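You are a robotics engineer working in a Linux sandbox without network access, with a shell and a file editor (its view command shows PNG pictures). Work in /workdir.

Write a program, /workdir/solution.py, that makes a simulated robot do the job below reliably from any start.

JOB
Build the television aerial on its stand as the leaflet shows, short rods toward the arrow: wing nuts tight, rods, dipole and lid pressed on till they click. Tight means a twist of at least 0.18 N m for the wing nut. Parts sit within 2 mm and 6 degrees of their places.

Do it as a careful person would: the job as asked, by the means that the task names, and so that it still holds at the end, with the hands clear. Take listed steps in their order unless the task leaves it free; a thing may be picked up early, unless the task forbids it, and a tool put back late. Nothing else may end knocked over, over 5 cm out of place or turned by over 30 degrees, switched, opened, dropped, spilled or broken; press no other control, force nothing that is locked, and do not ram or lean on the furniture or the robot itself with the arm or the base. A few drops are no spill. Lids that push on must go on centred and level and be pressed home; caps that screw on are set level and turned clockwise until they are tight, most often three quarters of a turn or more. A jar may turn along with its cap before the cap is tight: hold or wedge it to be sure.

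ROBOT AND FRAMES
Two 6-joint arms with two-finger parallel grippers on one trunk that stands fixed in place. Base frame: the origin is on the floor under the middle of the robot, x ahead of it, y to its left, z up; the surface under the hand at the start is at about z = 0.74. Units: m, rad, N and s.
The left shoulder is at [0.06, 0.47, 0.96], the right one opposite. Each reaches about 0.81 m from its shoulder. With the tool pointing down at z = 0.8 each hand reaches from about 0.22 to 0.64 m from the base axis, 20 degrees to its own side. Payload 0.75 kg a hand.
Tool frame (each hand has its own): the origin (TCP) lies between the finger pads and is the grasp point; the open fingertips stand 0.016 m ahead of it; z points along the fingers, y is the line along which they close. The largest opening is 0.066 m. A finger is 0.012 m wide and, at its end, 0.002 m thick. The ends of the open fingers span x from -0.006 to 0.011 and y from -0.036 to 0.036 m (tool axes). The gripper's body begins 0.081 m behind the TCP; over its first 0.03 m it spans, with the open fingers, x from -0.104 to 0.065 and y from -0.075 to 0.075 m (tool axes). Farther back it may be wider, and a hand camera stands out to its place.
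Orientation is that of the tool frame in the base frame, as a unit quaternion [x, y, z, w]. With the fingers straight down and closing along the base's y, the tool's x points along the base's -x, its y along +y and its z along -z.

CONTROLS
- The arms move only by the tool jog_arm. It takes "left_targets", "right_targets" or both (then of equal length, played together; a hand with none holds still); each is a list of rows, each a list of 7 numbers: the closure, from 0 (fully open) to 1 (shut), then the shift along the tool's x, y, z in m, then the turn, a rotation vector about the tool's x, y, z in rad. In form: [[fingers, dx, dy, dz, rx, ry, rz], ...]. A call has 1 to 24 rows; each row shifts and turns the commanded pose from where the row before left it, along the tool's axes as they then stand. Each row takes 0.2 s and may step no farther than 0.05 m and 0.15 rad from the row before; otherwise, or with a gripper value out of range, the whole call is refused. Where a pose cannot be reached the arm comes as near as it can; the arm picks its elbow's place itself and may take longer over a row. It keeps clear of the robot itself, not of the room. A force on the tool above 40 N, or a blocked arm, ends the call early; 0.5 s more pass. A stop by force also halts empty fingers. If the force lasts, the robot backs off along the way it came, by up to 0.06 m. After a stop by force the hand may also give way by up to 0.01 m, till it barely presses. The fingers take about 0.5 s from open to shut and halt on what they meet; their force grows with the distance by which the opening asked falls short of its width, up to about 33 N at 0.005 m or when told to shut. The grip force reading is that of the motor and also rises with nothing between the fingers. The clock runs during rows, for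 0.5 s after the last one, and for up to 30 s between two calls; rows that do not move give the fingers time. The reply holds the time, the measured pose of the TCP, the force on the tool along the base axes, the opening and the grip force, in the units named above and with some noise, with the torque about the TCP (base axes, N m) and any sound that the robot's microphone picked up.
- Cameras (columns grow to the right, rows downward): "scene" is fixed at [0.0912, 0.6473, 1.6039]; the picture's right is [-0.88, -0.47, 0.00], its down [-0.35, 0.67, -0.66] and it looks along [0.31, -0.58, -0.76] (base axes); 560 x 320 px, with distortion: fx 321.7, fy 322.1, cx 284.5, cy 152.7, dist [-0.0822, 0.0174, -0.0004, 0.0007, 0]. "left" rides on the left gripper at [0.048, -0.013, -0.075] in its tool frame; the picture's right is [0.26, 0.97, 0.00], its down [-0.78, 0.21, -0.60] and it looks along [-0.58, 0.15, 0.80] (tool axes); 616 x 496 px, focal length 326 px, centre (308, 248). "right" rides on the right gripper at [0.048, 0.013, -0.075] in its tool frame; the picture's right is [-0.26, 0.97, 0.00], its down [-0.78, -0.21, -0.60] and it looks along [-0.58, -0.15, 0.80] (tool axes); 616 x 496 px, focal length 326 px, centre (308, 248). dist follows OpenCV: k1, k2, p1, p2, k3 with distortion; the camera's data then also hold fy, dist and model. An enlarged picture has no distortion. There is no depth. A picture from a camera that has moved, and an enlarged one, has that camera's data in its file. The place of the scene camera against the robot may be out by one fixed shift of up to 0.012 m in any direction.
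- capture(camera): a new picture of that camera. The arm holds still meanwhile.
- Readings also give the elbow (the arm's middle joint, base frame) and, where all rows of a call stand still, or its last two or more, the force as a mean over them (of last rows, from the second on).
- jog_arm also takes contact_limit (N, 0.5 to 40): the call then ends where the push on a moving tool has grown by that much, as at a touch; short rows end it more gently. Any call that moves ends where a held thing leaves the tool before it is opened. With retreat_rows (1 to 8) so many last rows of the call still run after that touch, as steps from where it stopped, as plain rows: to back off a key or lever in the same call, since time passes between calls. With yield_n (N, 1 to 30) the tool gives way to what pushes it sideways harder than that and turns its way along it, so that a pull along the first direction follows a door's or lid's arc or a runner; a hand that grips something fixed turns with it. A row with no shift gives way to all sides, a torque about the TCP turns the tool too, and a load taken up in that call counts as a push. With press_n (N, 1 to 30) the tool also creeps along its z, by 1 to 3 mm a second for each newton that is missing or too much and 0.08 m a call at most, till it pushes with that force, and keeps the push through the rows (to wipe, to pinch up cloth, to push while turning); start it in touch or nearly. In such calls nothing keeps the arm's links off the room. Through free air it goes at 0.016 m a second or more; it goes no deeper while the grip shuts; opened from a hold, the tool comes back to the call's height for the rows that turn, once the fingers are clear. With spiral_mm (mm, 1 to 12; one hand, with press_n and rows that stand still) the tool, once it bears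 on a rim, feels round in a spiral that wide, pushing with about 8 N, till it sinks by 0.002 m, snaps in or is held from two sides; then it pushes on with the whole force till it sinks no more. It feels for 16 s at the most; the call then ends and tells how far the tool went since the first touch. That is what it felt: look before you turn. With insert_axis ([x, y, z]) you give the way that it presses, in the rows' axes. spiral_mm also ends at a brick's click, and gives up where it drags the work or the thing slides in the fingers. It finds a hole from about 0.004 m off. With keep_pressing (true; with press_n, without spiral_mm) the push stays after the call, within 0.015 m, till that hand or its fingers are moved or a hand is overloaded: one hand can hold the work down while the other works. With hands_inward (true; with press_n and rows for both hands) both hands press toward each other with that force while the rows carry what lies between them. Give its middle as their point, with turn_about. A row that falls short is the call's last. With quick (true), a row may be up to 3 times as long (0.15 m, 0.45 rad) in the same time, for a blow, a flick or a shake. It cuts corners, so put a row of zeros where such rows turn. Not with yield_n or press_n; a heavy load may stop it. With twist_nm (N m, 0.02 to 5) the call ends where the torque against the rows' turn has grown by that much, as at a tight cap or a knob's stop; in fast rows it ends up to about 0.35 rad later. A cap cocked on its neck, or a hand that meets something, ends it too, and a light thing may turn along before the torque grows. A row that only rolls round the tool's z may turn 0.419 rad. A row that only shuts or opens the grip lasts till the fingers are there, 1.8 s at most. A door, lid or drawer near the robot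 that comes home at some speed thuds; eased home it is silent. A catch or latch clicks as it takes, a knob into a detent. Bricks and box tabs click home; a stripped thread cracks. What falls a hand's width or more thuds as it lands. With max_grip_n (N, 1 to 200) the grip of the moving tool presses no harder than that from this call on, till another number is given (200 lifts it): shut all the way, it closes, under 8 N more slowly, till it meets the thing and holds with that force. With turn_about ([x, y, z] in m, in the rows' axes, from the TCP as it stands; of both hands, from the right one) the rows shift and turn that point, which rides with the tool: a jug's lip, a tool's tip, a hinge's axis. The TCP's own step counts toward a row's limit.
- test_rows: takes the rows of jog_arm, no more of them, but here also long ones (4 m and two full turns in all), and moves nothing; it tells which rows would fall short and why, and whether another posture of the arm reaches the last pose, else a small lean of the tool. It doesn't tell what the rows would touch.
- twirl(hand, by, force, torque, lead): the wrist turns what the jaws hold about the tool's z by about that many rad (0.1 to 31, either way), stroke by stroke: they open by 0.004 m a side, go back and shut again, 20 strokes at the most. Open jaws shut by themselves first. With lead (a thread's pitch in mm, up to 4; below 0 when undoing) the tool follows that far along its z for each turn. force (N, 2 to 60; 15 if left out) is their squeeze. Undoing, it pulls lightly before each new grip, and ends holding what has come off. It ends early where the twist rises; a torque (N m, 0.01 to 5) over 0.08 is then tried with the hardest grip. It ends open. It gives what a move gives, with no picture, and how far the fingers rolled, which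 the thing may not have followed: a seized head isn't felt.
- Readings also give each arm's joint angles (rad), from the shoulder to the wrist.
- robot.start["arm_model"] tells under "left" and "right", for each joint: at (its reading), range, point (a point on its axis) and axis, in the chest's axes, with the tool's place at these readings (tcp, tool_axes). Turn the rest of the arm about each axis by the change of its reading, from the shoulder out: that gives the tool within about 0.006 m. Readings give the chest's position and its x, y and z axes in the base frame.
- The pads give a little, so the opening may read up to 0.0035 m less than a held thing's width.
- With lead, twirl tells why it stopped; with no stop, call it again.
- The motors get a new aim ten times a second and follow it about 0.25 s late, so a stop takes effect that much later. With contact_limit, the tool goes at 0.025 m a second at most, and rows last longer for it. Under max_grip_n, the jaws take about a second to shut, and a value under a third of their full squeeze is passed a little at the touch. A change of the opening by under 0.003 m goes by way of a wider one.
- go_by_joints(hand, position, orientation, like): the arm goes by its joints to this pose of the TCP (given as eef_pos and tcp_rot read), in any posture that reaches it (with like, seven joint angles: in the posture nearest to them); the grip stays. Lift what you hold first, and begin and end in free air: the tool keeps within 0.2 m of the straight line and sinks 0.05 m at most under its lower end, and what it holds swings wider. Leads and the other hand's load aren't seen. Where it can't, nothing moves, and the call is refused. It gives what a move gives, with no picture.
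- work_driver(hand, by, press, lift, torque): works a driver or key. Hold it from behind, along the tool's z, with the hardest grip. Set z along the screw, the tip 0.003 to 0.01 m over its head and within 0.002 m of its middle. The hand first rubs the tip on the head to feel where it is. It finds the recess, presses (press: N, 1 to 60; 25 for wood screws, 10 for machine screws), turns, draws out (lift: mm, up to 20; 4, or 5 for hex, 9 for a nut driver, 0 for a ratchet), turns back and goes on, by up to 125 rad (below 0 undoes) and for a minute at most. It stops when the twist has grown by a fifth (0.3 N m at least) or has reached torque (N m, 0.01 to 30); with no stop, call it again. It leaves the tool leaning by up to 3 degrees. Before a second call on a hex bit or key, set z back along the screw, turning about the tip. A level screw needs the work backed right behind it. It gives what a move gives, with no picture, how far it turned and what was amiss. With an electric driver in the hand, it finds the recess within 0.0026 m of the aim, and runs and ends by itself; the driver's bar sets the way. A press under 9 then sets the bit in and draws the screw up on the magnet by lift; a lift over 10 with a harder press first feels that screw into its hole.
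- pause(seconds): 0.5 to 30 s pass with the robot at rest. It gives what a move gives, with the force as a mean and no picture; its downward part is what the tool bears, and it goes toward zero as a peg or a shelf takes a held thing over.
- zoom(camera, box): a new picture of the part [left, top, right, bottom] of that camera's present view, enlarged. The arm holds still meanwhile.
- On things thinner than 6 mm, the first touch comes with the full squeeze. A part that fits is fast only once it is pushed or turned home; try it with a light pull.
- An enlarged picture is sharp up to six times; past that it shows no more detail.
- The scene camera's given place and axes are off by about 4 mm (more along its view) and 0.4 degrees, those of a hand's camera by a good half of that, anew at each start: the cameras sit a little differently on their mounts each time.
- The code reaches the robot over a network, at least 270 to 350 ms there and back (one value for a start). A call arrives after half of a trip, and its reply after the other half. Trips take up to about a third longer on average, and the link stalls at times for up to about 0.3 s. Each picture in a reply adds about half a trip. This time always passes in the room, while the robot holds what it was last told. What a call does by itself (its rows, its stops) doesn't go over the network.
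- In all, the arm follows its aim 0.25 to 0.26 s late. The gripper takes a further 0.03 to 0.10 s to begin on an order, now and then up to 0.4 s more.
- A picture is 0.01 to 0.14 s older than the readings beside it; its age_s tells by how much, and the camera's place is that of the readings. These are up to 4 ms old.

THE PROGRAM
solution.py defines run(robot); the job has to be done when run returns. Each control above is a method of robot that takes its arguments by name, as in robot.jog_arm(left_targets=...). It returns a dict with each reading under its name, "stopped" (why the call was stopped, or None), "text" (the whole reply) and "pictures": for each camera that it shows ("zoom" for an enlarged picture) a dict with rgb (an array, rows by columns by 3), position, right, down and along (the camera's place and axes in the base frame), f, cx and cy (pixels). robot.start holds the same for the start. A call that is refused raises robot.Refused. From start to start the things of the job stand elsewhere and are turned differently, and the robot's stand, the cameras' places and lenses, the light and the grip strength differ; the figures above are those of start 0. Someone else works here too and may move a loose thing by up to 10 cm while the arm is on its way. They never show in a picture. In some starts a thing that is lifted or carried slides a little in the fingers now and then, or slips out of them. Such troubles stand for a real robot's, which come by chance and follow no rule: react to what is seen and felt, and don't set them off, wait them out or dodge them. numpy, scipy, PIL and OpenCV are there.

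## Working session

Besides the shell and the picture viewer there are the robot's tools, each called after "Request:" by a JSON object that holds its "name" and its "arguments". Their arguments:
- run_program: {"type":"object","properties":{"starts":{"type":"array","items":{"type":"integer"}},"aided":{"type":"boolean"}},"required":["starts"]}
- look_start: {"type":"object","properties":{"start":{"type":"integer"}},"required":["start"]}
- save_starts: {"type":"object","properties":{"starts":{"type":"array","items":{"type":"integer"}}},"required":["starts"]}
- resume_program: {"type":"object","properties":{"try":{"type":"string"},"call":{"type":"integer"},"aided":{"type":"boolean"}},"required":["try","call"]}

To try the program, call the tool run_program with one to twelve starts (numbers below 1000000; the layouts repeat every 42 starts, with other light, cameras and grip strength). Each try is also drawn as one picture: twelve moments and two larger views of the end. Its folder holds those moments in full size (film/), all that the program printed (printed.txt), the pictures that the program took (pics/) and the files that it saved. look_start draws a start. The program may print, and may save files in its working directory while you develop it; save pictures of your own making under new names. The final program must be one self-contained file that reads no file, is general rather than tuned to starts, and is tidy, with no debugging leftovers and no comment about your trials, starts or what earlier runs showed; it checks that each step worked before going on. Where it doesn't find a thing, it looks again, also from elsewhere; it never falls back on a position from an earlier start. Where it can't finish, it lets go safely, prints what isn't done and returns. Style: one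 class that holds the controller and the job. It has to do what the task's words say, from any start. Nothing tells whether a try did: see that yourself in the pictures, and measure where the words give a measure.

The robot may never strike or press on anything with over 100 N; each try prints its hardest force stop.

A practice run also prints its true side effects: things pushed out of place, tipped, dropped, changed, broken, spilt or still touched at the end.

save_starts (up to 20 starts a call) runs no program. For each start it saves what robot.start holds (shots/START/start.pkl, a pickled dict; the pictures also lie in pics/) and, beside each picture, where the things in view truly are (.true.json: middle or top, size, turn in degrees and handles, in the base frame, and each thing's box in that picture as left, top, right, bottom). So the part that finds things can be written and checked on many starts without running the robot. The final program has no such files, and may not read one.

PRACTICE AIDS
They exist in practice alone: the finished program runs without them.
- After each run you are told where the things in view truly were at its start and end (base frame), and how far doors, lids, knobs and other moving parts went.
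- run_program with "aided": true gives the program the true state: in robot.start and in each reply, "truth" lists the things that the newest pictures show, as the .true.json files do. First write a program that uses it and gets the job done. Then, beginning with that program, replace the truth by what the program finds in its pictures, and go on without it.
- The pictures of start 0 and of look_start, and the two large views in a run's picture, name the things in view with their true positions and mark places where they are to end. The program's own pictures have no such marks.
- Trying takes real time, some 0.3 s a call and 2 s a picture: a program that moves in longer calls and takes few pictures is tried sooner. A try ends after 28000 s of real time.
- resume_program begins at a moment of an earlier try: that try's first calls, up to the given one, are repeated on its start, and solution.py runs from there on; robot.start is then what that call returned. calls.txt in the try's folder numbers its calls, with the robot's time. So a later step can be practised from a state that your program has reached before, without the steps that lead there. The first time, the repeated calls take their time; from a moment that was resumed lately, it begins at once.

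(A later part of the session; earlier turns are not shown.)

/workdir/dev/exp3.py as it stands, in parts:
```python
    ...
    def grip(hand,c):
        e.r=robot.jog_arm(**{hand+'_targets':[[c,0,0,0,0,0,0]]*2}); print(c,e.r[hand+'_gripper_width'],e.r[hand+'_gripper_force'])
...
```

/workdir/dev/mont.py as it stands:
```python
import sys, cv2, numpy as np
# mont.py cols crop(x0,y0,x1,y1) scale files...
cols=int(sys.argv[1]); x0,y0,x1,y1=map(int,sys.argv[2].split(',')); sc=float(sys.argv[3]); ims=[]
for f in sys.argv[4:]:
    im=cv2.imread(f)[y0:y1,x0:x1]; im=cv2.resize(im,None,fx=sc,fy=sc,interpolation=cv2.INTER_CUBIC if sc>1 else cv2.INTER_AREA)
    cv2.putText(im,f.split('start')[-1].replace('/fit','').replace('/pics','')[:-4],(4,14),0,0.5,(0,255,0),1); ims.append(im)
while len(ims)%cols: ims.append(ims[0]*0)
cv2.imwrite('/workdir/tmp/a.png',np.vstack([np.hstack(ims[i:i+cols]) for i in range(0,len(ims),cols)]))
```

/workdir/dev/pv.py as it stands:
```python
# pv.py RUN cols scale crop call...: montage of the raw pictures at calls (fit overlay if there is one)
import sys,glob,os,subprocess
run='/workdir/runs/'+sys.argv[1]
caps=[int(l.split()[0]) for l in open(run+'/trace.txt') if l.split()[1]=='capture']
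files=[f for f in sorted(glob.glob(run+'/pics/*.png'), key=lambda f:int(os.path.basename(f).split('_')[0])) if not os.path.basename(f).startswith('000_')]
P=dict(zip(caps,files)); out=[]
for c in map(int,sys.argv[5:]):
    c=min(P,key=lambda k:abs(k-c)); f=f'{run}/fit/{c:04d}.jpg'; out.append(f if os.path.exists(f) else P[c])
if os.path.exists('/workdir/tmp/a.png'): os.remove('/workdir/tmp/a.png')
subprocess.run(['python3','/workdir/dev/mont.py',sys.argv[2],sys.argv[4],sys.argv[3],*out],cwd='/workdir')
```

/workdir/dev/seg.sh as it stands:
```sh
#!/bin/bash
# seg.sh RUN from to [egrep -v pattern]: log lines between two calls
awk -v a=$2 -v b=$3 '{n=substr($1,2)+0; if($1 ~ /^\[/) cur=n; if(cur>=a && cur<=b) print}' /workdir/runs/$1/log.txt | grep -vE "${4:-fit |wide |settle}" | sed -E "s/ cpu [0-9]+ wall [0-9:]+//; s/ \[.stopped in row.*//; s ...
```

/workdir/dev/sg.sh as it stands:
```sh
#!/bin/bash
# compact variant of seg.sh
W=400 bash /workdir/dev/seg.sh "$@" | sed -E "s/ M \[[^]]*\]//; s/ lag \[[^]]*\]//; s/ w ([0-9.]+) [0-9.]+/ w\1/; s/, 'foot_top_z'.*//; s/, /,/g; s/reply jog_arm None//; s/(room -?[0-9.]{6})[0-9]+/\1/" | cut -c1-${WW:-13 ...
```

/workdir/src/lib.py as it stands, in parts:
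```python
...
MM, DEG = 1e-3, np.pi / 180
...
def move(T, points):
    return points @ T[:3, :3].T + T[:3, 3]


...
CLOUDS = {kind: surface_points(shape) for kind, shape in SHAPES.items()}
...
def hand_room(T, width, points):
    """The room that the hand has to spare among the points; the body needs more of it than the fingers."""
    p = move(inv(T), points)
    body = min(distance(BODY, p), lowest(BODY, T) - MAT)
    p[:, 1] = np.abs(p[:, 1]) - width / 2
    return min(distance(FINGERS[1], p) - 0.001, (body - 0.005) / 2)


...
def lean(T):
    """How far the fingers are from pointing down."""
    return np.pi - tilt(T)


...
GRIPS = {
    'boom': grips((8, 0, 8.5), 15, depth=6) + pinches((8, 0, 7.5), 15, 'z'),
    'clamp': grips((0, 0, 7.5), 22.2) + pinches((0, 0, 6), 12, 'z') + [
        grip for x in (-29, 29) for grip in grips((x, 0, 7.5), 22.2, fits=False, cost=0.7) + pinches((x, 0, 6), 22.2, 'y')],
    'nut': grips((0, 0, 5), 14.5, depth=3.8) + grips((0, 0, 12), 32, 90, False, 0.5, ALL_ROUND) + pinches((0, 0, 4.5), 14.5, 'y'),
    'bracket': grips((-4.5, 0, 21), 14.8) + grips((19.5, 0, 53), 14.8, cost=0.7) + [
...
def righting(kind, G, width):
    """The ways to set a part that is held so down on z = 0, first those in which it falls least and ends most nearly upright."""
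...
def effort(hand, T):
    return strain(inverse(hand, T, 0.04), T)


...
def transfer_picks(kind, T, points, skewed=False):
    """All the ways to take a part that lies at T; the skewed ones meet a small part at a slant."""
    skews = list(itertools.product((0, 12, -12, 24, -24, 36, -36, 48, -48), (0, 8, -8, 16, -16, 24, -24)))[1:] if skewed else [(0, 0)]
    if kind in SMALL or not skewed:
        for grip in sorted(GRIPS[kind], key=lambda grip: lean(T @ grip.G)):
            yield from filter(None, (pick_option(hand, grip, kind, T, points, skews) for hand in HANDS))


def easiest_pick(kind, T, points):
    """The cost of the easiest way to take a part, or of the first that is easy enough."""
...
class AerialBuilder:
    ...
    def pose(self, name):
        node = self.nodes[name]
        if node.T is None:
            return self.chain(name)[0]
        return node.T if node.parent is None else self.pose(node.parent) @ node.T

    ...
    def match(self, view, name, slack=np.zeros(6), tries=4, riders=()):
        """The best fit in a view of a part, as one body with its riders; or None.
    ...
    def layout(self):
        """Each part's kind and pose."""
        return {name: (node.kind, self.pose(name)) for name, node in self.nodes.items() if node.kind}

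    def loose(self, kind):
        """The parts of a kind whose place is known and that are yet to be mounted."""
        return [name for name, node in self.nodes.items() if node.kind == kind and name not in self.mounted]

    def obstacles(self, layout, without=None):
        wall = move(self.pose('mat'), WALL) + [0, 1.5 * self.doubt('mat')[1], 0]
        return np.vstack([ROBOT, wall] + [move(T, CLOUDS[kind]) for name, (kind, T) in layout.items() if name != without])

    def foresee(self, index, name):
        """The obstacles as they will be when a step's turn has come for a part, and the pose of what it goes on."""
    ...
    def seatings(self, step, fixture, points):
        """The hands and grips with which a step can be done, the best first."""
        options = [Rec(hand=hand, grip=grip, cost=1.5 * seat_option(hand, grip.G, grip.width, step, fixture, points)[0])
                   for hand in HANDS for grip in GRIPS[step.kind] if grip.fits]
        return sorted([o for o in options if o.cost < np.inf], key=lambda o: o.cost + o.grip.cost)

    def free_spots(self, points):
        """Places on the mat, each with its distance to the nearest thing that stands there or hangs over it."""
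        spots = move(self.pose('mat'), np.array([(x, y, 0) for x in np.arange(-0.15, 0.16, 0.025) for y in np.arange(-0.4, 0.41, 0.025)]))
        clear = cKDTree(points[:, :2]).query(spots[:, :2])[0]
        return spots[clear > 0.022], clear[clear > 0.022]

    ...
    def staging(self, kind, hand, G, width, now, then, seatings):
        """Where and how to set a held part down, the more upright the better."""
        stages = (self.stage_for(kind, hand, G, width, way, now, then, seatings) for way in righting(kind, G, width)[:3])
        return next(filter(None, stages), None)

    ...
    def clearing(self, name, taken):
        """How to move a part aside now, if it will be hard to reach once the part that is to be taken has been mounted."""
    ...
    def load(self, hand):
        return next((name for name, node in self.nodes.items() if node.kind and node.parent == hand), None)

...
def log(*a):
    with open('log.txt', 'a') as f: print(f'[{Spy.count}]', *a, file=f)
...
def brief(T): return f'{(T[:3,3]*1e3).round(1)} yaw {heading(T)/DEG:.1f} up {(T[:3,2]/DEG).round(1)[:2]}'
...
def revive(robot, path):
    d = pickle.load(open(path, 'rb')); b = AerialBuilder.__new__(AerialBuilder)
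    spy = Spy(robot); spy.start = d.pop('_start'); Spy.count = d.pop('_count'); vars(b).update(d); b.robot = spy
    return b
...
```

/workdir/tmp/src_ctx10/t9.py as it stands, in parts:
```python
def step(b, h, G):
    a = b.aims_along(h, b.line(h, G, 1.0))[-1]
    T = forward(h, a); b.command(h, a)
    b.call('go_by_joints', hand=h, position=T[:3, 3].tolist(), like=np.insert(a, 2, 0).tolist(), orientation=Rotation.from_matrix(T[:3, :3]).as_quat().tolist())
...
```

```bash
cd /workdir; cat > dev/q2.py <<'E'
exec(open('/workdir/dev/q1.py').read().split("if __name__")[0])
def st(run,tag): return revive(R,sorted(glob.glob(f'/workdir/runs/{run}/state/*{tag}*'))[-1])
E
cat > tmp/x.py <<'E'
exec(open('/workdir/dev/q2.py').read())
for tag in ('survey','done clamp','done bracket','done reflector 2','done reflector 1'):
    b=st('036_start7',tag); L=b.layout(); k,T=L['reflector 3']; now=b.obstacles(L,'reflector 3')
    print(tag, brief(T), easiest_pick(k,T,now), [(round(o.cost,1),o.hand,round(o.grip.width*1e3)) for o in sorted(transfer_picks(k,T,now),key=lambda o:o.cost)[:3]])
b=st('036_start17','done reflector 1'); step=b.steps[len(b.mounted)]; L=b.layout(); n=b.loose('reflector')[0]; pts=b.obstacles(L,n)
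S=b.seatings(step,L[step.on][1],pts); print([(round(s.cost,1),s.hand,round(s.grip.width*1e3),round(lean(s.grip.G)/DEG)) for s in S if s.grip.width>0.012][:8])
for g in GRIPS['reflector'][4:9]:
    T=L[step.on][1]@step.seats[0]@g.G; print(round(lean(T)/DEG), effort('left',T), hand_room(T,g.width+0.007,pts), {m:round(hand_room(T,g.width+0.007,move(U,CLOUDS[k]))*1e3,1) for m,(k,U) in L.items() if m in b.mounted[-2:]+['bracket']})
E
python3 tmp/x.py; grep -E "TRUTH.*nut" runs/036_start1/log.txt | tail -3 | cut -c1-130; python3 dev/pv.py 036_start1 4 0.9 120,60,500,400 711 775 832 844
```

```text
survey [594.4 216.6 746.3] yaw -173.3 up [ 0.2 -0.4] 1.3121920672159555 [(np.float64(0.5), 'left', 14), (np.float64(0.5), 'left', 14), (np.float64(0.5), 'left', 14)]
done clamp [595.3 216.5 746.4] yaw -173.3 up [ 0.1 -0.4] 4.870041744268898 [(np.float64(4.9), 'left', 10), (np.float64(5.3), 'left', 10)]
done bracket [595.  217.3 746.3] yaw -173.3 up [ 0.1 -0.4] 5.6653835033116 [(np.float64(5.7), 'left', 10), (np.float64(5.9), 'left', 10)]
done reflector 2 [593.8 219.4 746.8] yaw -173.2 up [ 0.1 -0.5] inf []
done reflector 1 [593.7 219.5 746.8] yaw -173.1 up [ 0.1 -0.5] inf []
[(np.float64(0.0), 'left', 14, 0), (np.float64(0.0), 'left', 14, 0), (np.float64(0.1), 'left', 14, 8), (np.float64(0.1), 'left', 14, 8), (np.float64(0.1), 'left', 14, 8), (np.float64(0.1), 'left', 14, 8), (np.float64(0.3), 'left', 14, 16), (np.float64(0.3), 'left', 14, 16)]
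16 0.20880224506943432 0.003119317081043767 {'reflector 1': 12.5, 'reflector 3': 12.5, 'bracket': 3.1}
8 0.051947191705400575 0.003936109135842363 {'reflector 1': 12.5, 'reflector 3': 12.5, 'bracket': 3.9}
0 3.314426753792376e-06 0.004799999999999753 {'reflector 1': 12.5, 'reflector 3': 12.5, 'bracket': 4.8}
8 0.053257171449820846 0.0036786388990661155 {'reflector 1': 12.5, 'reflector 3': 12.5, 'bracket': 3.7}
16 0.2124761639770906 0.002906072617035631 {'reflector 1': 12.5, 'reflector 3': 12.5, 'bracket': 2.9}
[522]    TRUTH {'name': 'wing nut', 'centre': [0.51, -0.001, 0.859], 'yaw': 89.0, 'tilt': 0, 'foot_top_z': [0.85, 0.869]}
[563]    TRUTH {'name': 'wing nut', 'centre': [0.51, 0.05, 0.859], 'yaw': 29.0, 'tilt': 0, 'foot_top_z': [0.85, 0.869]}
[563]    TRUTH {'name': 'wing nut', 'centre': [0.51, 0.0, 0.859], 'yaw': 89.0, 'tilt': 0, 'foot_top_z': [0.85, 0.869]}
```

View /workdir/tmp/a.png

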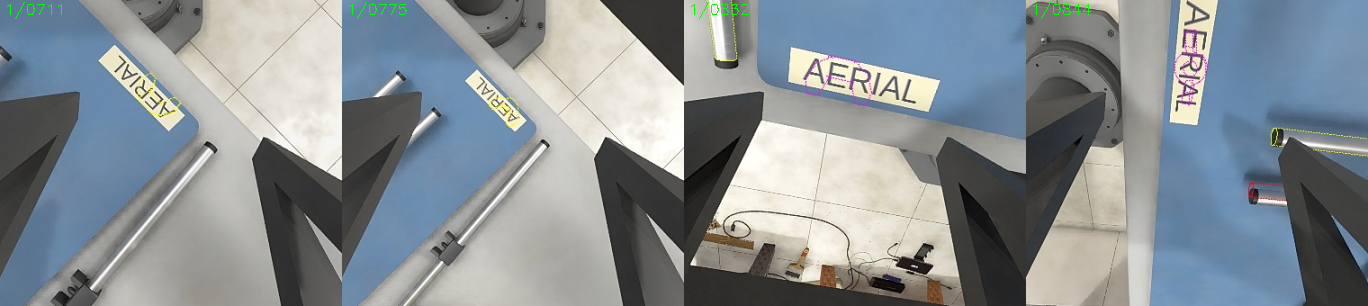

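```bash
cd /workdir; cat > tmp/x.py <<'E'
exec(open('/workdir/dev/q2.py').read())
for tag in ('survey','done bracket'):
    b=st('036_start7',tag); L=b.layout(); k,T=L['reflector 3']; now=b.obstacles(L,'reflector 3'); step=b.steps[len(b.mounted)]
    t=time.time(); w=b.clearing('reflector 3','boom' if tag=='survey' else 'reflector 2'); print(tag, w and (w.cost, brief(w.stage.T)), time.time()-t)
    picks=sorted(transfer_picks(k,T,now),key=lambda o:o.cost)[:3]
    index = max(i for i, s in enumerate(b.steps) if s.kind == k); then, fixture = b.foresee(index, 'reflector 3'); S=b.seatings(b.steps[index], fixture, then)
    print(len(S), [(round(o.cost,1), round(lean(o.G)/DEG), len(righting(k,o.G,o.grip.width))) for o in picks], len(b.free_spots(np.vstack([now,then]))[0]))
    print([b.staging(k,o.hand,o.G,o.grip.width,now,then,S) is not None for o in picks], [b.staging(k,o.hand,o.G,o.grip.width,now,now,S) is not None for o in picks])
for r in (0,1,2,5,7,9,10,12,14,15,17,19):
    b=st(f'036_start{r}','survey'); print(r,(b.pose('mat')[:2,3]*1e3).round(), end='; ')
E
python3 tmp/x.py; python3 dev/pv.py 036_start7 3 0.8 0,0,616,496 868 870 875
```

```text
survey None 12.280350685119629
86 [(np.float64(0.5), 16, 1), (np.float64(0.5), 24, 1), (np.float64(0.5), 24, 1)] 96
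[False, False, False] [True, True, True]
done bracket None 0.9977209568023682
86 [(np.float64(5.7), 35, 1), (np.float64(5.9), 35, 1)] 162
[True, True] [True, True]
0 [474. -29.]; 1 [476.  14.]; 2 [425. 117.]; 5 [424.  16.]; 7 [472.  69.]; 9 [424.  11.]; 10 [471.  13.]; 12 [424.  72.]; 14 [471. -37.]; 15 [421. -37.]; 17 [429. 116.]; 19 [475.  67.]; 
```

View /workdir/tmp/a.png

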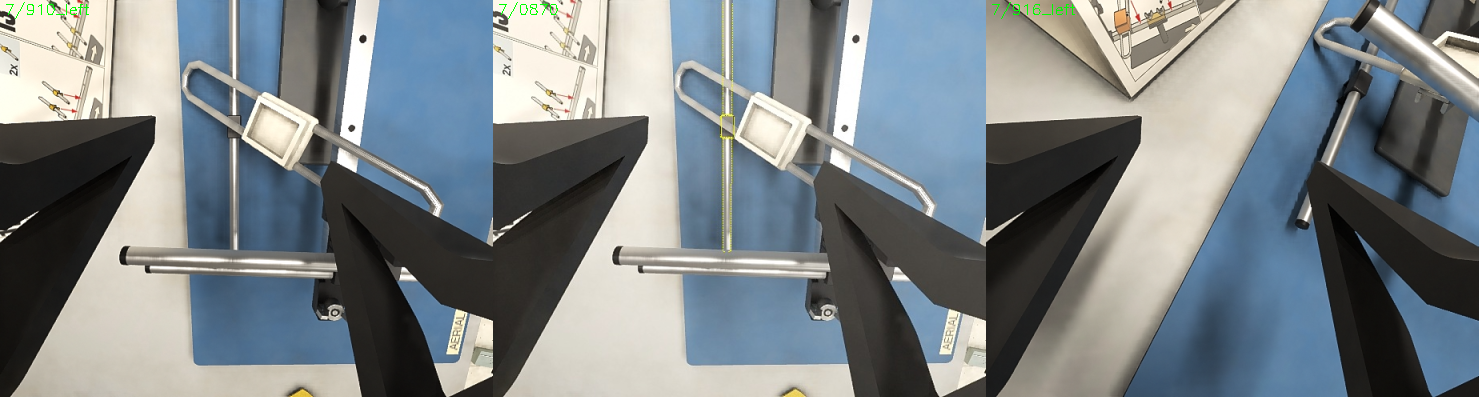

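```bash
cd /workdir; for d in runs/034_* runs/035_* runs/033_*; do echo -n "$d "; grep CHECKPOINT $d/log.txt | sed -n '1p;$p' | sed -E 's/CHECKPOINT [a-z0-9 ]+ t /t /' | tr '\n' ' '; echo; done | head -14; tail -3 tmp/mem.log; grep -E "boom" runs/036_start14/log.txt | grep -E "spot|accepted" | head -8 | cut -c1-200
```

```text
runs/034_start3 [505] t 1040.2 cpu 14 wall 00:53:02 [1154] t 1860.4 cpu 118 wall 01:12:36 
runs/035_start11 [34] t 116.5 cpu 51 wall 01:44:57 [411] t 989.8 cpu 277 wall 02:05:33 
runs/035_start13 [34] t 120.1 cpu 53 wall 01:45:11 [811] t 1913.0 cpu 538 wall 02:52:46 
runs/035_start16 [29] t 76.3 cpu 50 wall 01:44:27 [939] t 2142.2 cpu 386 wall 03:00:07 
runs/035_start2 [30] t 78.4 cpu 54 wall 01:44:14 [973] t 2062.7 cpu 433 wall 02:58:22 
runs/035_start3 [37] t 124.0 cpu 62 wall 01:45:03 [448] t 924.4 cpu 175 wall 02:02:52 
runs/035_start4 [40] t 141.5 cpu 59 wall 01:45:07 [1005] t 2122.3 cpu 367 wall 02:58:36 
runs/035_start6 [33] t 114.3 cpu 53 wall 01:44:32 [425] t 910.0 cpu 176 wall 02:02:26 
runs/035_start8 [30] t 79.9 cpu 53 wall 01:44:33 [419] t 817.8 cpu 185 wall 02:03:13 
runs/033_start1 [38] t 138.3 cpu 74 wall 00:09:50 [284] t 771.0 cpu 279 wall 00:25:46 
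runs/033_start2 [30] t 78.7 cpu 56 wall 00:08:42 [388] t 923.0 cpu 238 wall 00:29:08 
runs/033_start3 [34] t 115.5 cpu 54 wall 00:09:03 [482] t 983.5 cpu 178 wall 00:31:05 
runs/033_start5 [43] t 150.3 cpu 80 wall 00:10:17 [343] t 917.2 cpu 296 wall 00:28:56 
04:43 3588 23 load 0.13
04:45 3578 23 load 0.08
04:47 3594 23 load 0.14
[29]   spot [ 322. -197.] view 8 0.94 ['boom 0.65 t4', 'boom 0.23 t4', 'boom 0.17 t4', 'boom 0.44 t4', 'boom -0.04 t4', 'boom 0.26 t4', 'boom 0.11 t4']
[29]   spot [ 337. -201.] view 8 0.9 ['boom 0.65 t4', 'boom 0.24 t4', 'boom 0.18 t4', 'boom 0.44 t4', 'boom -0.05 t4', 'boom 0.26 t4', 'boom 0.10 t4']
[29]   spot [339.  31.] view 0 0.85 ['boom 0.65 t4', 'boom 0.28 t4', 'boom 0.25 t4', 'boom 0.44 t4', 'boom -0.04 t4', 'boom 0.30 t4', 'boom 0.11 t4']
[29]   spot [338. -24.] view 6 0.81 ['boom 0.65 t7', 'boom 0.21 t7', 'boom 0.18 t7', 'boom 0.45 t7', 'boom -0.05 t7', 'boom 0.27 t7', 'boom 0.15 t7']
[29]   spot [323.  30.] view 0 0.77 ['boom 0.65 t6', 'boom 0.28 t6', 'boom 0.25 t6', 'boom 0.44 t6', 'boom -0.06 t6', 'boom 0.28 t6', 'boom 0.10 t6']
[34]   spot [ 323. -208.] view 13 1.39 ['boom -0.16 t0', 'boom 0.99 t0', 'boom -0.14 t0', 'boom -0.18 t0', 'boom -0.10 t0', 'boom 0.46 t0', 'boom -0.20 t0']
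[34] accepted boom 0.99 [331.2  24.5 750. ] yaw -90.3 up [-1.2 -0.2] 5 low 749
```

```bash
cd /workdir; cat src/d_vision.py | sed -n 1,213p
```

```text
# ---------------------------------------------------------------- pictures (poses are in the camera's frame)
GAMMA = (np.arange(256, dtype=np.float32) / 255) ** 0.7 * 255


def make_view(picture):
    return Rec(rgb=picture['rgb'], f=picture['f'], c=np.array([picture['cx'], picture['cy']]) - 0.5,
               size=np.array(picture['rgb'].shape[1::-1]))


def project(view, p):
    return view.c + view.f * p[..., :2] / np.maximum(p[..., 2:], 1e-3)


def cached(count):
    """Keeps that many of the latest results of a function of a view and one more argument."""
    def decorate(function):
        results = {}

        def lookup(view, argument):
            key = id(view.rgb), argument
            results[key] = results.pop(key, None) or (view.rgb, function(view, argument))
            if len(results) > count:
                del results[next(iter(results))]
            return results[key][1]
        return lookup
    return decorate


@cached(7)
def slopes(view, blur):
    image = cv2.GaussianBlur(cv2.LUT(view.rgb, GAMMA), (0, 0), blur)
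    return [cv2.Sobel(image, cv2.CV_32F, *d, scale=(blur + 0.5) / 8) for d in ((1, 0), (0, 1))]


def hidden(eye, points, shape):
    """Which points the shape hides from the eye, all in the shape's frame."""
    n, d = shape.planes[..., :3], shape.planes[..., 3]
    room = (d - n @ eye)[..., None].astype(np.float32)
    rate = n.astype(np.float32) @ (points - eye).T.astype(np.float32)
    t = room / np.where(np.abs(rate) < 1e-9, 1e-9, rate)
    enter = np.where(rate < -1e-9, t, 0).max(1)
    leave = np.where(rate >= -1e-9, t, 1).min(1)
    return (enter < np.minimum(leave, 1)).any(0)


def edge_points(E, part, eye):
    """Points at the given parts of the edges E: place, direction, whether it faces the eye, whether it is on the outline."""
    t = E[:, 3:6] - E[:, :3]
    p = E[:, :3] + part[:, None] * t
    t /= np.linalg.norm(t, axis=1)[:, None]
    v = eye - p
    v /= np.linalg.norm(v, axis=1)[:, None]
    f1, f2, mid = (E[:, 6:9] * v).sum(1), (E[:, 9:12] * v).sum(1), E[:, 6:9] + E[:, 9:12]
    smooth = ~E[:, 6:9].any(1)
    rim = smooth | (f1 * f2 < 0)
    side = np.cross(t, v)
    side *= np.where((side * mid).sum(1) < 0, -1, 1)[:, None]
    out = np.where(rim[:, None], side, mid)
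    out /= np.linalg.norm(out, axis=1)[:, None] + 1e-12
    return p + E[:, 12:13] * out, t, smooth | (np.maximum(f1, f2) > 0.06), rim


def samples(view, shape, C, blockers=(), count=300):
    """About count points on those edges of a shape that the view can show."""
    eye, E = inv(C)[:3, 3], shape.edges
    a, b = move(C, E[:, :3]), move(C, E[:, 3:6])
    along = a + np.linspace(0, 1, 25)[:, None, None] * (b - a)
    uv = project(view, along)
    inside = (along[..., 2] > 0.02) & (np.abs(uv - view.size / 2) < view.size / 2 + 20).all(2)
    seen = (np.linalg.norm(np.diff(uv, axis=0), axis=2).clip(0, 200) * (inside[1:] | inside[:-1])).T
    run = np.cumsum((seen * np.maximum(E[:, 13:14], 1)).ravel())
    marks = np.arange(0.5, run[-1], max(run[-1] / (2.2 * count), 1.5))
    k = np.searchsorted(run, marks)
    before = np.r_[0, run][k]
    index, part = k // 24, (k % 24 + (marks - before) / (run[k] - before)) / 24
    p, t, keep, rim = edge_points(E[index], part, eye)
    q = move(C, p)
    keep &= (q[:, 2] > 0.02) & (np.abs(project(view, q) - view.size / 2) < view.size / 2 - 3).all(1)
    keep[keep] = ~hidden(eye, p[keep], shape)
    free = keep.sum()
    for other, U in blockers:
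        D = inv(U) @ C
        keep[keep] = ~hidden(move(D, eye), move(D, p[keep]), other)
    sharp = rim | (E[index, 6:9] == E[index, 9:12]).all(1)
    weight = np.minimum(E[index, 13], 1) * np.where(sharp, 1.0, np.where(E[index, 12] > 0, 0.25, 0.6))
    return Rec(p=p[keep], t=t[keep], w=weight[keep], vague=E[index[keep], 14], share=keep.sum() / max(free, 1))


def overlapping(view, shape, C, bodies, margin=30):
    """Those of the bodies that lie within some pixels of a shape in the picture."""
    own = project(view, move(C, shape.corners))
    low, high = np.maximum(own.min(0) - margin, 0), np.minimum(own.max(0) + margin, view.size)
    spans = [project(view, move(U, other.corners)) for other, U in bodies]
    return [body for body, uv in zip(bodies, spans) if (uv.max(0) > low).all() and (uv.min(0) < high).all()]


def image_edges(view, C, s):
    """Pixel places and normals of sampled edges, and how a nudge of the shape moves them along the normals."""
    q, t = move(C, s.p), s.t @ C[:3, :3].T
    d = t[:, :2] - q[:, :2] * (t[:, 2:] / q[:, 2:])
    n = np.c_[-d[:, 1], d[:, 0]] / (np.linalg.norm(d, axis=1)[:, None] + 1e-12)
    g = (np.c_[n, -(n * q[:, :2]).sum(1) / q[:, 2]] * (view.f / q[:, 2:])) @ C[:3, :3]
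    return project(view, q), n, np.c_[g, np.cross(s.p, g)]


def crossings(view, uv, n, reach, blur):
    """The strongest picture edges across each point: distance along the normal, and strength from 0 to 1."""
    step = max(0.7 * blur, 0.6)
    k = np.arange(-np.ceil(reach / step) - 1, np.ceil(reach / step) + 2) * step
    x, y = [(uv[:, i:i + 1] + n[:, i:i + 1] * k).astype(np.float32) for i in (0, 1)]
    gx, gy = [cv2.remap(g, x, y, cv2.INTER_LINEAR, borderValue=0) for g in slopes(view, blur)]
    nx, ny = n[:, 0, None, None], n[:, 1, None, None]
    across, along = np.linalg.norm(gx * nx + gy * ny, axis=2), np.linalg.norm(gy * nx - gx * ny, axis=2)
    left, mid, right = across[:, :-2], across[:, 1:-1], across[:, 2:]
    clean = np.maximum(mid - 1.5 * along[:, 1:-1] - 1.5, 0) * ((mid >= left) & (mid > right))
    place = k[1:-1] + step * 0.5 * (left - right) / np.minimum(left - 2 * mid + right, -1e-6)
    top = np.argsort(-clean, axis=1)[:, :4]
    clean = np.take_along_axis(clean, top, 1)
    return np.take_along_axis(place, top, 1).clip(-2 * reach, 2 * reach), clean / (clean + 7.0)


def fit(view, shape, C, prior, cover, reach, blockers=()):
    """Refines the pose C on the picture's edges, given a prior pose and its covariance."""
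    info = np.linalg.inv(cover)
    for width in [w for w in (reach, reach / 2) if w > 3.5] + [3.0]:
        s = samples(view, shape, C, blockers)
        if len(s.p) < 12:
            return None
        uv, n, J = image_edges(view, C, s)
        D, strength = crossings(view, uv, n, width + 1, 0.8 if width < 6 else 1.5 if width < 16 else 3.0)
        W = s.w * min(1.0, 60 / s.w.sum())
        floor = np.hypot(0.5, s.vague * np.linalg.norm(J[:, :3], axis=1))
        x, away = np.zeros(6), offset(prior, C)
        for sigma in np.geomspace(width / 2, width / 5, 7):
            sigma = np.maximum(sigma, floor)
            like = strength * np.exp(-0.5 * ((D - (J @ x)[:, None]) / sigma[:, None]) ** 2)
            share = like / (like.sum(1, keepdims=True) + 0.15) * (W / sigma ** 2)[:, None]
            H = J.T @ (share.sum(1)[:, None] * J)
            x = np.linalg.solve(H + info, J.T @ (share * D).sum(1) - info @ away)
        C = nudge(C, x)
    away = offset(prior, C)
    return Rec(C=C, H=H, away=away, score=float(like.max(1) @ W / W.sum()), odd=float(away @ info @ away), middle=s.p.mean(0), share=s.share)


@cached(10)
def direction_maps(view, shrink):
    """Edge strength in eight directions on a coarser grid."""
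    gx, gy = slopes(view, 0.8 if shrink < 3 else 1.5)
    xx, xy, yy = (gx * gx).sum(2), (gx * gy).sum(2), (gy * gy).sum(2)
    size = np.maximum(np.sqrt(np.hypot(xx - yy, 2 * xy)) - 2.0, 0)
    size /= size + 8.0
    angle, maps = 0.5 * np.arctan2(2 * xy, xx - yy), []
    for k in range(8):
        m = np.maximum(np.cos(2 * (angle - np.float32(k * np.pi / 8))), 0)
        m = cv2.dilate(size * m * m * m, np.ones((shrink, shrink), np.uint8))
        m = cv2.resize(m, None, fx=1 / shrink, fy=1 / shrink, interpolation=cv2.INTER_AREA)
        maps.append(m - 0.6 * cv2.blur(m, (9, 9)))
    return np.array(maps)


def slide(view, shape, C, cells, shrink, blockers=()):
    """How well the shape's edges match at each shift in the picture, on a grid of shrink pixels."""
    s = samples(view, shape, C, blockers, 110)
    total = np.zeros((2 * cells + 1,) * 2, np.float32)
    if len(s.p) < 6:
        return total
    maps = direction_maps(view, shrink)
    uv, n, _ = image_edges(view, C, s)
    places = np.rint((uv + 0.5) / shrink - 0.5).astype(int)
    turns = np.rint(np.arctan2(n[:, 1], n[:, 0]) * 8 / np.pi).astype(int) % 8
    for (x, y), k, w in zip(places.tolist(), turns.tolist(), s.w.tolist()):
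        patch = maps[k, max(y - cells, 0):y + cells + 1, max(x - cells, 0):x + cells + 1]
        top, left = max(cells - y, 0), max(cells - x, 0)
        total[top:top + patch.shape[0], left:left + patch.shape[1]] += w * patch
    return total / s.w.sum()


def peaks(score, count):
    y, x = np.nonzero((score >= cv2.dilate(score, np.ones((3, 3), np.uint8))) & (score > 0))
    return [(float(score[y[i], x[i]]), np.array([x[i], y[i]])) for i in np.argsort(-score[y, x])[:count]]


def search(view, shape, prior, cover, blockers=(), tries=4):
    """The best fit of a shape anywhere within the covariance of its prior pose, or None."""
    blockers = overlapping(view, shape, prior, blockers)
    s = samples(view, shape, prior, blockers, 110)
    if len(s.p) < 10:
        return None
    J = image_edges(view, prior, s)[2]
    doubt = np.sqrt(np.percentile(((J @ cover) * J).sum(1), 90))
    starts = [prior]
    if doubt > 2.5 and tries:
        middle = s.p.mean(0)
        x, y, z = move(prior, middle)
        G = view.f / z * np.array([[1, 0, -x / z], [0, 1, -y / z]]) @ prior[:3, :3] @ adjoint(shift(*middle))[:3]
        shifts = G @ cover @ G.T + np.eye(2)
        gain = cover @ G.T @ np.linalg.inv(shifts)
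        root = np.linalg.cholesky(cover - gain @ G @ cover + 1e-14 * np.eye(6))
        _, sizes, ways = np.linalg.svd(J @ root / np.sqrt(len(J)), full_matrices=False)
        shrink = 2 if doubt < 6 and sizes[1] < 1.5 else 3 if sizes[1] < 2.5 else 5
        cells = int(np.clip(3.2 * np.sqrt(np.linalg.eigvalsh(shifts)[1]) / shrink, 2, 50))
        grid = np.stack(np.meshgrid(*[np.arange(-cells, cells + 1.0) * shrink] * 2), -1)
        likely = np.exp(-0.02 * ((grid @ np.linalg.inv(shifts)) * grid).sum(2))
        steps, found = min(int(3.5 * sizes[0] / shrink), 9), []
        for amount in np.linspace(-2.5, 2.5, 2 * steps + 1) if steps else [0.0]:
            bend = amount * root @ ways[0]
            score = slide(view, shape, nudge(prior, bend), cells, shrink, blockers) * likely * np.exp(-0.02 * amount ** 2)
            found += [(value, bend + gain @ grid[v, u]) for value, (u, v) in peaks(score.astype(np.float32), 3)]
        starts += [nudge(prior, x) for _, x in sorted(found, key=lambda item: -item[0])[:tries]]
    fits = [fit(view, shape, C, prior, cover, float(np.clip(2.5 * doubt, 4, 9)), blockers) for C in starts]
    return max(filter(None, fits), key=lambda f: f.score - 0.003 * f.odd, default=None)
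```

```bash
cd /workdir; python3 - <<'E'
import json,glob
for f in glob.glob('shots/14/pics/*scene*.true.json')+glob.glob('shots/14/*scene*.true.json'):
    d=json.load(open(f)); d=d['things'] if isinstance(d,dict) else d
    print([(t['name'],t['centre'],t['yaw']) for t in d if 'boom' in t['name'] or 'stand' in t['name']])
E
WW=140 bash dev/sg.sh 036_start14 34 62 "spot|settle|travel|lower|vant|push|doubt|grasp" | grep -E "boom" | head -24; ls runs/036_start14/fit | head -8 | tr '\n' ' '
```

```text
[('aerial stand', [0.51, -0.035, 0.803], -90.0), ('aerial boom', [0.335, -0.037, 0.761], -90.0), ('boom clamp', [0.485, 0.169, 0.753], -171.0)]
[34] fit boom ok score 0.84 odd 0.5 share 1.00 away [-0. 0.5 -0.1 2.2 -0. 0.]
[34] fit boom ok score 0.60 odd 3.3 share 0.66 away [4.4 0.7 -0.5 -1.1 -0.1 -0.2]
[34] fit boom ok score 0.56 odd 1.5 share 1.00 away [-0.4 0.3 1.7 -0.5 0.4 0.]
[34] fit boom ok score 0.64 odd 6.6 share 0.64 away [1.6 -0.7 -2.1 -0.8 -0.2 0.1]
[34] fit boom ok score 0.55 odd 2.7 share 1.00 away [0.5 -1.2 0.2 -0.9 -0.1 0.1]
[34] fit boom ok score 0.85 odd 3.2 share 1.00 away [-2.2 0.2 1.1 2. 0.1 0.2]
[34] accepted boom 0.99 [331.2 24.5 750.] yaw -90.3 up [-1.2 -0.2] 5 low 749
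 boom [330.9 24.3 747.7] yaw -90.3 up [-0. 0.1]
[34] WAY boom right 2.4 direct (0,0)
[50] WAY boom right 2.4 direct (0,0)
0029.jpg 0034.jpg 0036.jpg 0038.jpg 0045.jpg 0055.jpg 0057.jpg 0066.jpg 
```

```bash
cd /workdir; WW=140 bash dev/sg.sh 036_start14 50 70 "spot|settle|travel|lower|vant|push|doubt|grasp" | grep -E "boom" | head -12; python3 dev/pv.py 036_start14 4 0.6 0,0,616,496 29 34 55 57;  grep -E "start|end" runs/036_start14/printed.txt | head -3
```

```text
[50] WAY boom right 2.4 direct (0,0)
```

View /workdir/tmp/a.png

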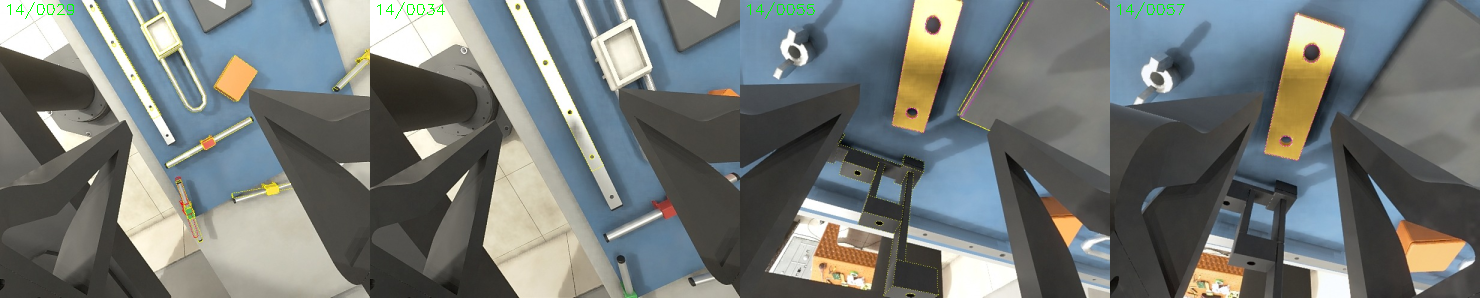

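```bash
cd /workdir; cat > tmp/x.py <<'E'
import re,glob
for run in sorted(glob.glob('/workdir/runs/036_*')):
    cur=None; seq=[]; w=0; z0=None; n=0
    for l in open(run+'/log.txt'):
        m=re.match(r'\[\d+\] mount (\w+)',l)
        if m: cur=m[1]; seq=[]; n=0
        if cur not in ('reflector','red','yellow','green'): continue
        m=re.match(r'\[\d+\] (lower \[([^\]]*)\]|push) F \[([^\]]*)\].* w ([\d.]+) .*tool \[([^\]]*)\]',l)
        if m:
            z=float(m[5].split()[2]); F=float(m[3].split(',')[2]); w=float(m[4])
            if m[2]: z0=z-float(m[2].split()[2])
            seq.append(f"{'p' if not m[2] else ''}{z-z0:.0f}/{F:.0f}")
        if 'heard' in l and 'snap' in l: seq.append('*')
        m=re.match(r'\[\d+\] PECK \w+ \d (\[[^\]]*\]) \[([^\]]*)\] (\w+)',l)
        if m:
            n+=1
            if n<3: print(run[-2:],cur[:3],'T' if w<0.011 else 'C',m[2].split()[:2],' '.join(seq[1:10]))
            seq=[]
E
python3 tmp/x.py | sed "s/'//g" | head -60
```

```text
10 ref T [-2., -7.5] 8/1 6/1 2/-0 0/3 -2/4 -5/4 p-6/5 p-8/6 p-12/5
10 ref T [-0.2, -8.9] 5/1 2/1 1/4 -0/6 -2/8 p-3/8 p-4/9 p-5/10 p-6/14
12 ref T [-0.6, 0.5] 7/-1 6/1 2/2 * 1/6 p1/8 p1/12 p1/14
12 ref T [0.1, 0.2] 5/1 3/2 1/4 * 0/9 p0/14
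12 ref T [-0.2, -0.3] 8/1 4/2 2/4 * 1/9 p1/14
12 ref C [0.3, -0.3] 10/2 4/2 4/6 * 1/4 p1/13
12 red C [0.4, 0.1] 8/-0 8/2 4/2 1/2 1/6 1/9 p1/14 p1/18 p1/21
12 red C [0.5, 0.2] 9/1 5/2 3/4 2/5 2/15 p2/14 p2/12 p2/15 p2/18
12 red C [0.2, 0.9] 6/0 4/0 2/4 * 1/5 p0/16
12 red C [-0.4, -0.2] 8/1 5/-0 1/0 0/4 * -1/6 p-1/14
12 yel C [0.4, -0.2] 9/1 8/4 8/9
12 yel C [0.7, 1.2] 7/2 6/3 2/3 2/5 * -1/5 p-2/7 p-2/10 p-2/15
12 yel C [0., 0.5] 8/2 8/4 4/2 2/2 1/2 * 0/4 p-0/8 p-1/9
17 ref T [0.4, -0.4] 5/0 4/4 1/3 * -0/6 p-0/12 p-0/17
17 ref T [-1., -0.7] 8/0 6/2 3/1 2/1 -2/2 -2/6 -4/7 -4/9 p-5/9
17 ref T [0.3, 0.7] 17/1 11/1 6/1 3/1 2/2 1/7 0/9 p-1/9 p-2/12
17 ref T [0.4, -0.8] 9/5 9/6 8/9
17 ref T [1.7, -0.1] 7/3 7/8 p7/10 p5/9 p4/9 p2/9 p0/10 p-3/10 p-3/13
17 ref C [0.2, -1.5] 8/4 4/3 * 1/3 p0/7 p0/8 p-0/16
17 red C [0.6, -0.2] 8/2 4/2 3/6 * 0/7 p-0/12 p-0/15
17 red T [-0.7, -1.3] 10/-0 8/2 4/2 2/2 0/3 * -1/3 p-1/13
17 yel C [-0.4, -0.1] 7/1 3/0 1/3 * -1/2 p-1/4 p-1/13
17 yel T [0.4, -0.5] 8/2 6/4 2/-1 2/2 -0/4 * -1/6 p-0/7 p-0/14
17 gre C [-0., 0.6] 7/2 5/1 1/2 * -1/3 p-1/6 p-1/15
17 gre C [-0.8, -0.2] 10/7 9/7
17 gre C [1.4, 1.1] 4/2 1/2 * 0/3 p0/12 p0/16
19 ref T [-0.9, 0.1] 7/2 4/-1 1/2 * 0/7 p-0/7 p-0/13
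19 ref T [-1.3, -1.1] 8/3 5/1 2/-0 0/3 -0/4 -1/6 -3/8 p-4/9 p-5/11
19 ref T [-0.2, 0.1] 4/1 3/2 1/3 * 1/6 p0/9 p0/17
19 ref T [-0.1, -1.1] 9/2 6/2 3/3 0/2 * -1/4 p-2/5 p-2/13
19 red C [0.4, 0.2] 8/4 3/2 1/2 * 0/6 p-1/11 p-1/15
19 red T [11.6, -10.2] 10/2 9/4 8/4 5/9 p2/6 p-2/6 p-11/4 p-13/4 p-17/6
19 red T [7.3, -8.9] 33/2 28/1 21/2 14/0 7/1 6/1 6/6 6/3 p4/6
t2 ref T [0.1, -1.9] 8/2 5/1 3/1 1/2 -1/7 -2/8 p-2/10 p-2/10 p-4/14
t2 ref T [0.1, -0.5] 6/5 3/3 0/4 -1/4 -2/8 p-3/9 p-3/11 p-3/11 p-4/13
t2 ref T [-0.7, 0.5] 6/1 2/4 * 0/6 p0/14
t2 ref T [-0.3, -0.4] 8/4 8/9
t2 ref T [2.5, 3.7] 9/8 p7/9 p5/8 p3/8 p2/8 p-0/9 p-0/12 p-1/17 p-1/16
t2 ref T [0.3, 1.] 8/1 8/2 4/2 3/4 0/4 -0/7 p-0/9 p-1/10 p-2/12
t2 ref T [0.7, -1.2] 7/5 6/9 p1/2 p-1/2 p-2/3 p-2/4 p-3/9 p-3/10 p-4/12
t7 ref T [-0.4, 0.2] 8/4 5/2 2/2 * 1/4 p1/11 p1/13
t7 ref T [-0.6, -0.2] 9/1 4/2 * 1/3 p1/12 p1/14
t7 red C [-0.6, 0.4] 9/1 3/4 3/2 2/6 * 1/9 p1/15
t7 red T [1.1, 1.4] 8/1 7/3 3/2 1/2 * -2/4 p-2/4 p-2/7 p-3/14
t7 yel C [-1.2, -1.5] * 2/14
t7 yel C [1.6, 0.2] 7/2 4/1 2/3 * -2/1 p-2/8 p-2/10 p-2/13
t7 yel C [1.6, 0.7] 9/1 7/2 2/1 1/2 0/6 * -0/9 p-0/14
t7 gre C [1.6, -1.1] 8/3 6/5 6/7
t7 gre C [-2.3, -1.3] 9/4 3/1 1/3 * 0/9 p0/12 p0/15
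t9 ref T [0.3, -0.1] 5/1 2/2 * 1/5 p0/6 p-0/12 p-1/17
t9 ref T [0.5, 0.9] 10/-1 8/3 8/7 1/3 * 0/6 p0/11 p0/12 p-1/16
t9 ref T [2.7, 4.4] 6/2 6/5 2/3 1/5 1/6 -1/8 p-4/9 p-5/11 p-7/16
t9 ref T [6.6, 5.1] 5/-1 1/-1 0/2 -5/-1 -5/4 -5/4 -5/7 p-5/11 p-5/17
t9 ref C [0.1, 0.6] 6/0 3/-1 0/0 0/2 0/8 p-0/10 p-1/15 p-1/14 p-1/18
t9 ref C [-0.1, 0.3] 5/-1 4/1 -1/-0 -1/7 p-1/14 p-1/16 p-1/18 p-1/18 p-1/20
t9 red T [2.3, 0.1] 11/6 9/6 8/8
t9 red T [-2., -2.9] 11/6 8/7 4/7 2/8 p0/12 p-0/11 p-1/14 p-1/18 p-2/19
```

```bash
cd /workdir; WW=150 bash dev/sg.sh 036_start12 790 1010 "spot|settle|travel|lower|vant|push|grasp|fit|wide" | grep -E "PECK|TRUTH|lean|mount" | sed -E "s/\{'[a-z ]*',//" | head -24; WW=150 bash dev/sg.sh 036_start9 1183 1290 "spot|settle|travel|lower|vant|push|grasp|fit|wide" | grep -E "PECK|TRUTH.*0.9[23]|lean|mount" | sed -E "s/\{'[a-z ]*',//" | head -10; grep -E "TRUTH.*(stand|bracket)" runs/036_start9/log.txt | tail -2 | cut -c1-120;  grep -E "TRUTH.*(stand)" runs/036_start12/log.txt | tail -1 | cut -c1-120
```

```text
[791] mount red 1 right cost 0.2 ['boom','stand','clamp','nut 3']
[797] doubt [0.2 0.2 0.4 0.2 0.5 0.2] lean 13 room -0.0017 in hand [-0.3 -1.8 7.4 -3.2 0.9 -0.6]
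[814] PECK red 1 [0. 0.] [0.4 0.1 1.3 0.4 1.3 -0.1] False None
[815] TRUTH [0.447,-0.041,0.851],93.0,2
[835] PECK red 1 [0. 0.] [0.5 0.2 1.7 0.4 -0. 0.2] False -0.1
[836] TRUTH [0.447,-0.041,0.851],93.0,2
[860] PECK red 1 [-1.2 0.] [-0.7 -0.1 1.8 -0.1 1.8 0.3] False -0.1
[861] TRUTH [0.448,-0.041,0.851],93.0,2
[882] PECK red 1 [1.2 0.] [1. -0.4 1.5 0.2 -0. -0.1] False 0.2
[883] TRUTH [0.448,-0.04,0.851],93.0,2
[904] PECK red 1 [0. -1.2] [-1.1 -0.2 1.7 1. 0.4 -0.2] False -0.2
[905] TRUTH [0.449,-0.041,0.852],93.0,10
[927] PECK red 1 [0. 1.2] [-0.6 0.3 3.3 6.4 1. 0.1] False -0.3
[928] TRUTH [0.449,-0.041,0.852],93.0,10
[949] PECK red 1 [-2.4 0.] [-1.1 -0.4 4.1 -1.1 0.3 -0.3] False 1.2
[950] TRUTH [0.448,-0.041,0.853],93.0,2
[969] PECK red 1 [2.4 0.] [2.4 2. 4.6 0.3 -0.2 0.6] False 0.6
[970] TRUTH [0.446,-0.038,0.855],94.0,5
[987] take red 1 right change [-1.1 0. 0.2 0.1 -0.1 -0.5] opening 0.028 lean 16
[993] mount red 1 right cost 0.4 ['boom','stand','clamp','nut 3']
[999] doubt [0.4 0.2 0.4 0.3 1. 0.2] lean 16 room 0.0032 in hand [-0.2 0.6 0.4 -0.1 -0.9 -0.2]
[1009] PECK red 1 [0. 0.] [0.2 0.9 0.1 -0.2 1.3 0.] True None
[1010] TRUTH [0.448,-0.04,0.85],93.0,2
[1188] take reflector 1 left change [-5.4 0.9 5.9 1. 13.4 0.1] opening 0.028 lean 2
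[1195] mount reflector 1 left cost 0.0 ['bracket','reflector 3','reflector 2','balun']
[1200] doubt [0.3 0.3 0.5 0.2 0.8 0.2] lean 1 room 0.0083 in hand [0.1 -1.1 -3.9 -1.5 -0.7 -0.1]
[1217] PECK reflector 1 [0. 0.] [0.1 0.6 -2. 1.7 -0.6 0.] False None
[1218] TRUTH [0.461,0.191,0.938],-147.0,90
[1239] PECK reflector 1 [0. 0.] [-0.1 0.3 -1.4 1.5 -1.1 0.2] False -0.1
[1240] TRUTH [0.461,0.191,0.938],-149.0,90
[1259] PECK reflector 1 [-1.2 0.] [-1.4 -0.2 -1.3 1.2 -0.9 -0.2] False 0.2
[1260] TRUTH [0.461,0.19,0.938],-153.0,90
[1278] PECK reflector 1 [1.2 0.] [0.4 -0.9 -1.1 0.1 -1.1 0.2] False 0.4
[407]    TRUTH {'name': 'aerial stand', 'centre': [0.461, 0.01, 0.803], 'yaw': -90.0, 'tilt': 0, 'foot_top_z': [0.747, 0
[444]    TRUTH {'name': 'aerial stand', 'centre': [0.461, 0.01, 0.803], 'yaw': -90.0, 'tilt': 0, 'foot_top_z': [0.747, 0
[465]    TRUTH {'name': 'aerial stand', 'centre': [0.442, 0.035, 0.803], 'yaw': 92.0, 'tilt': 0, 'foot_top_z': [0.747, 0
```

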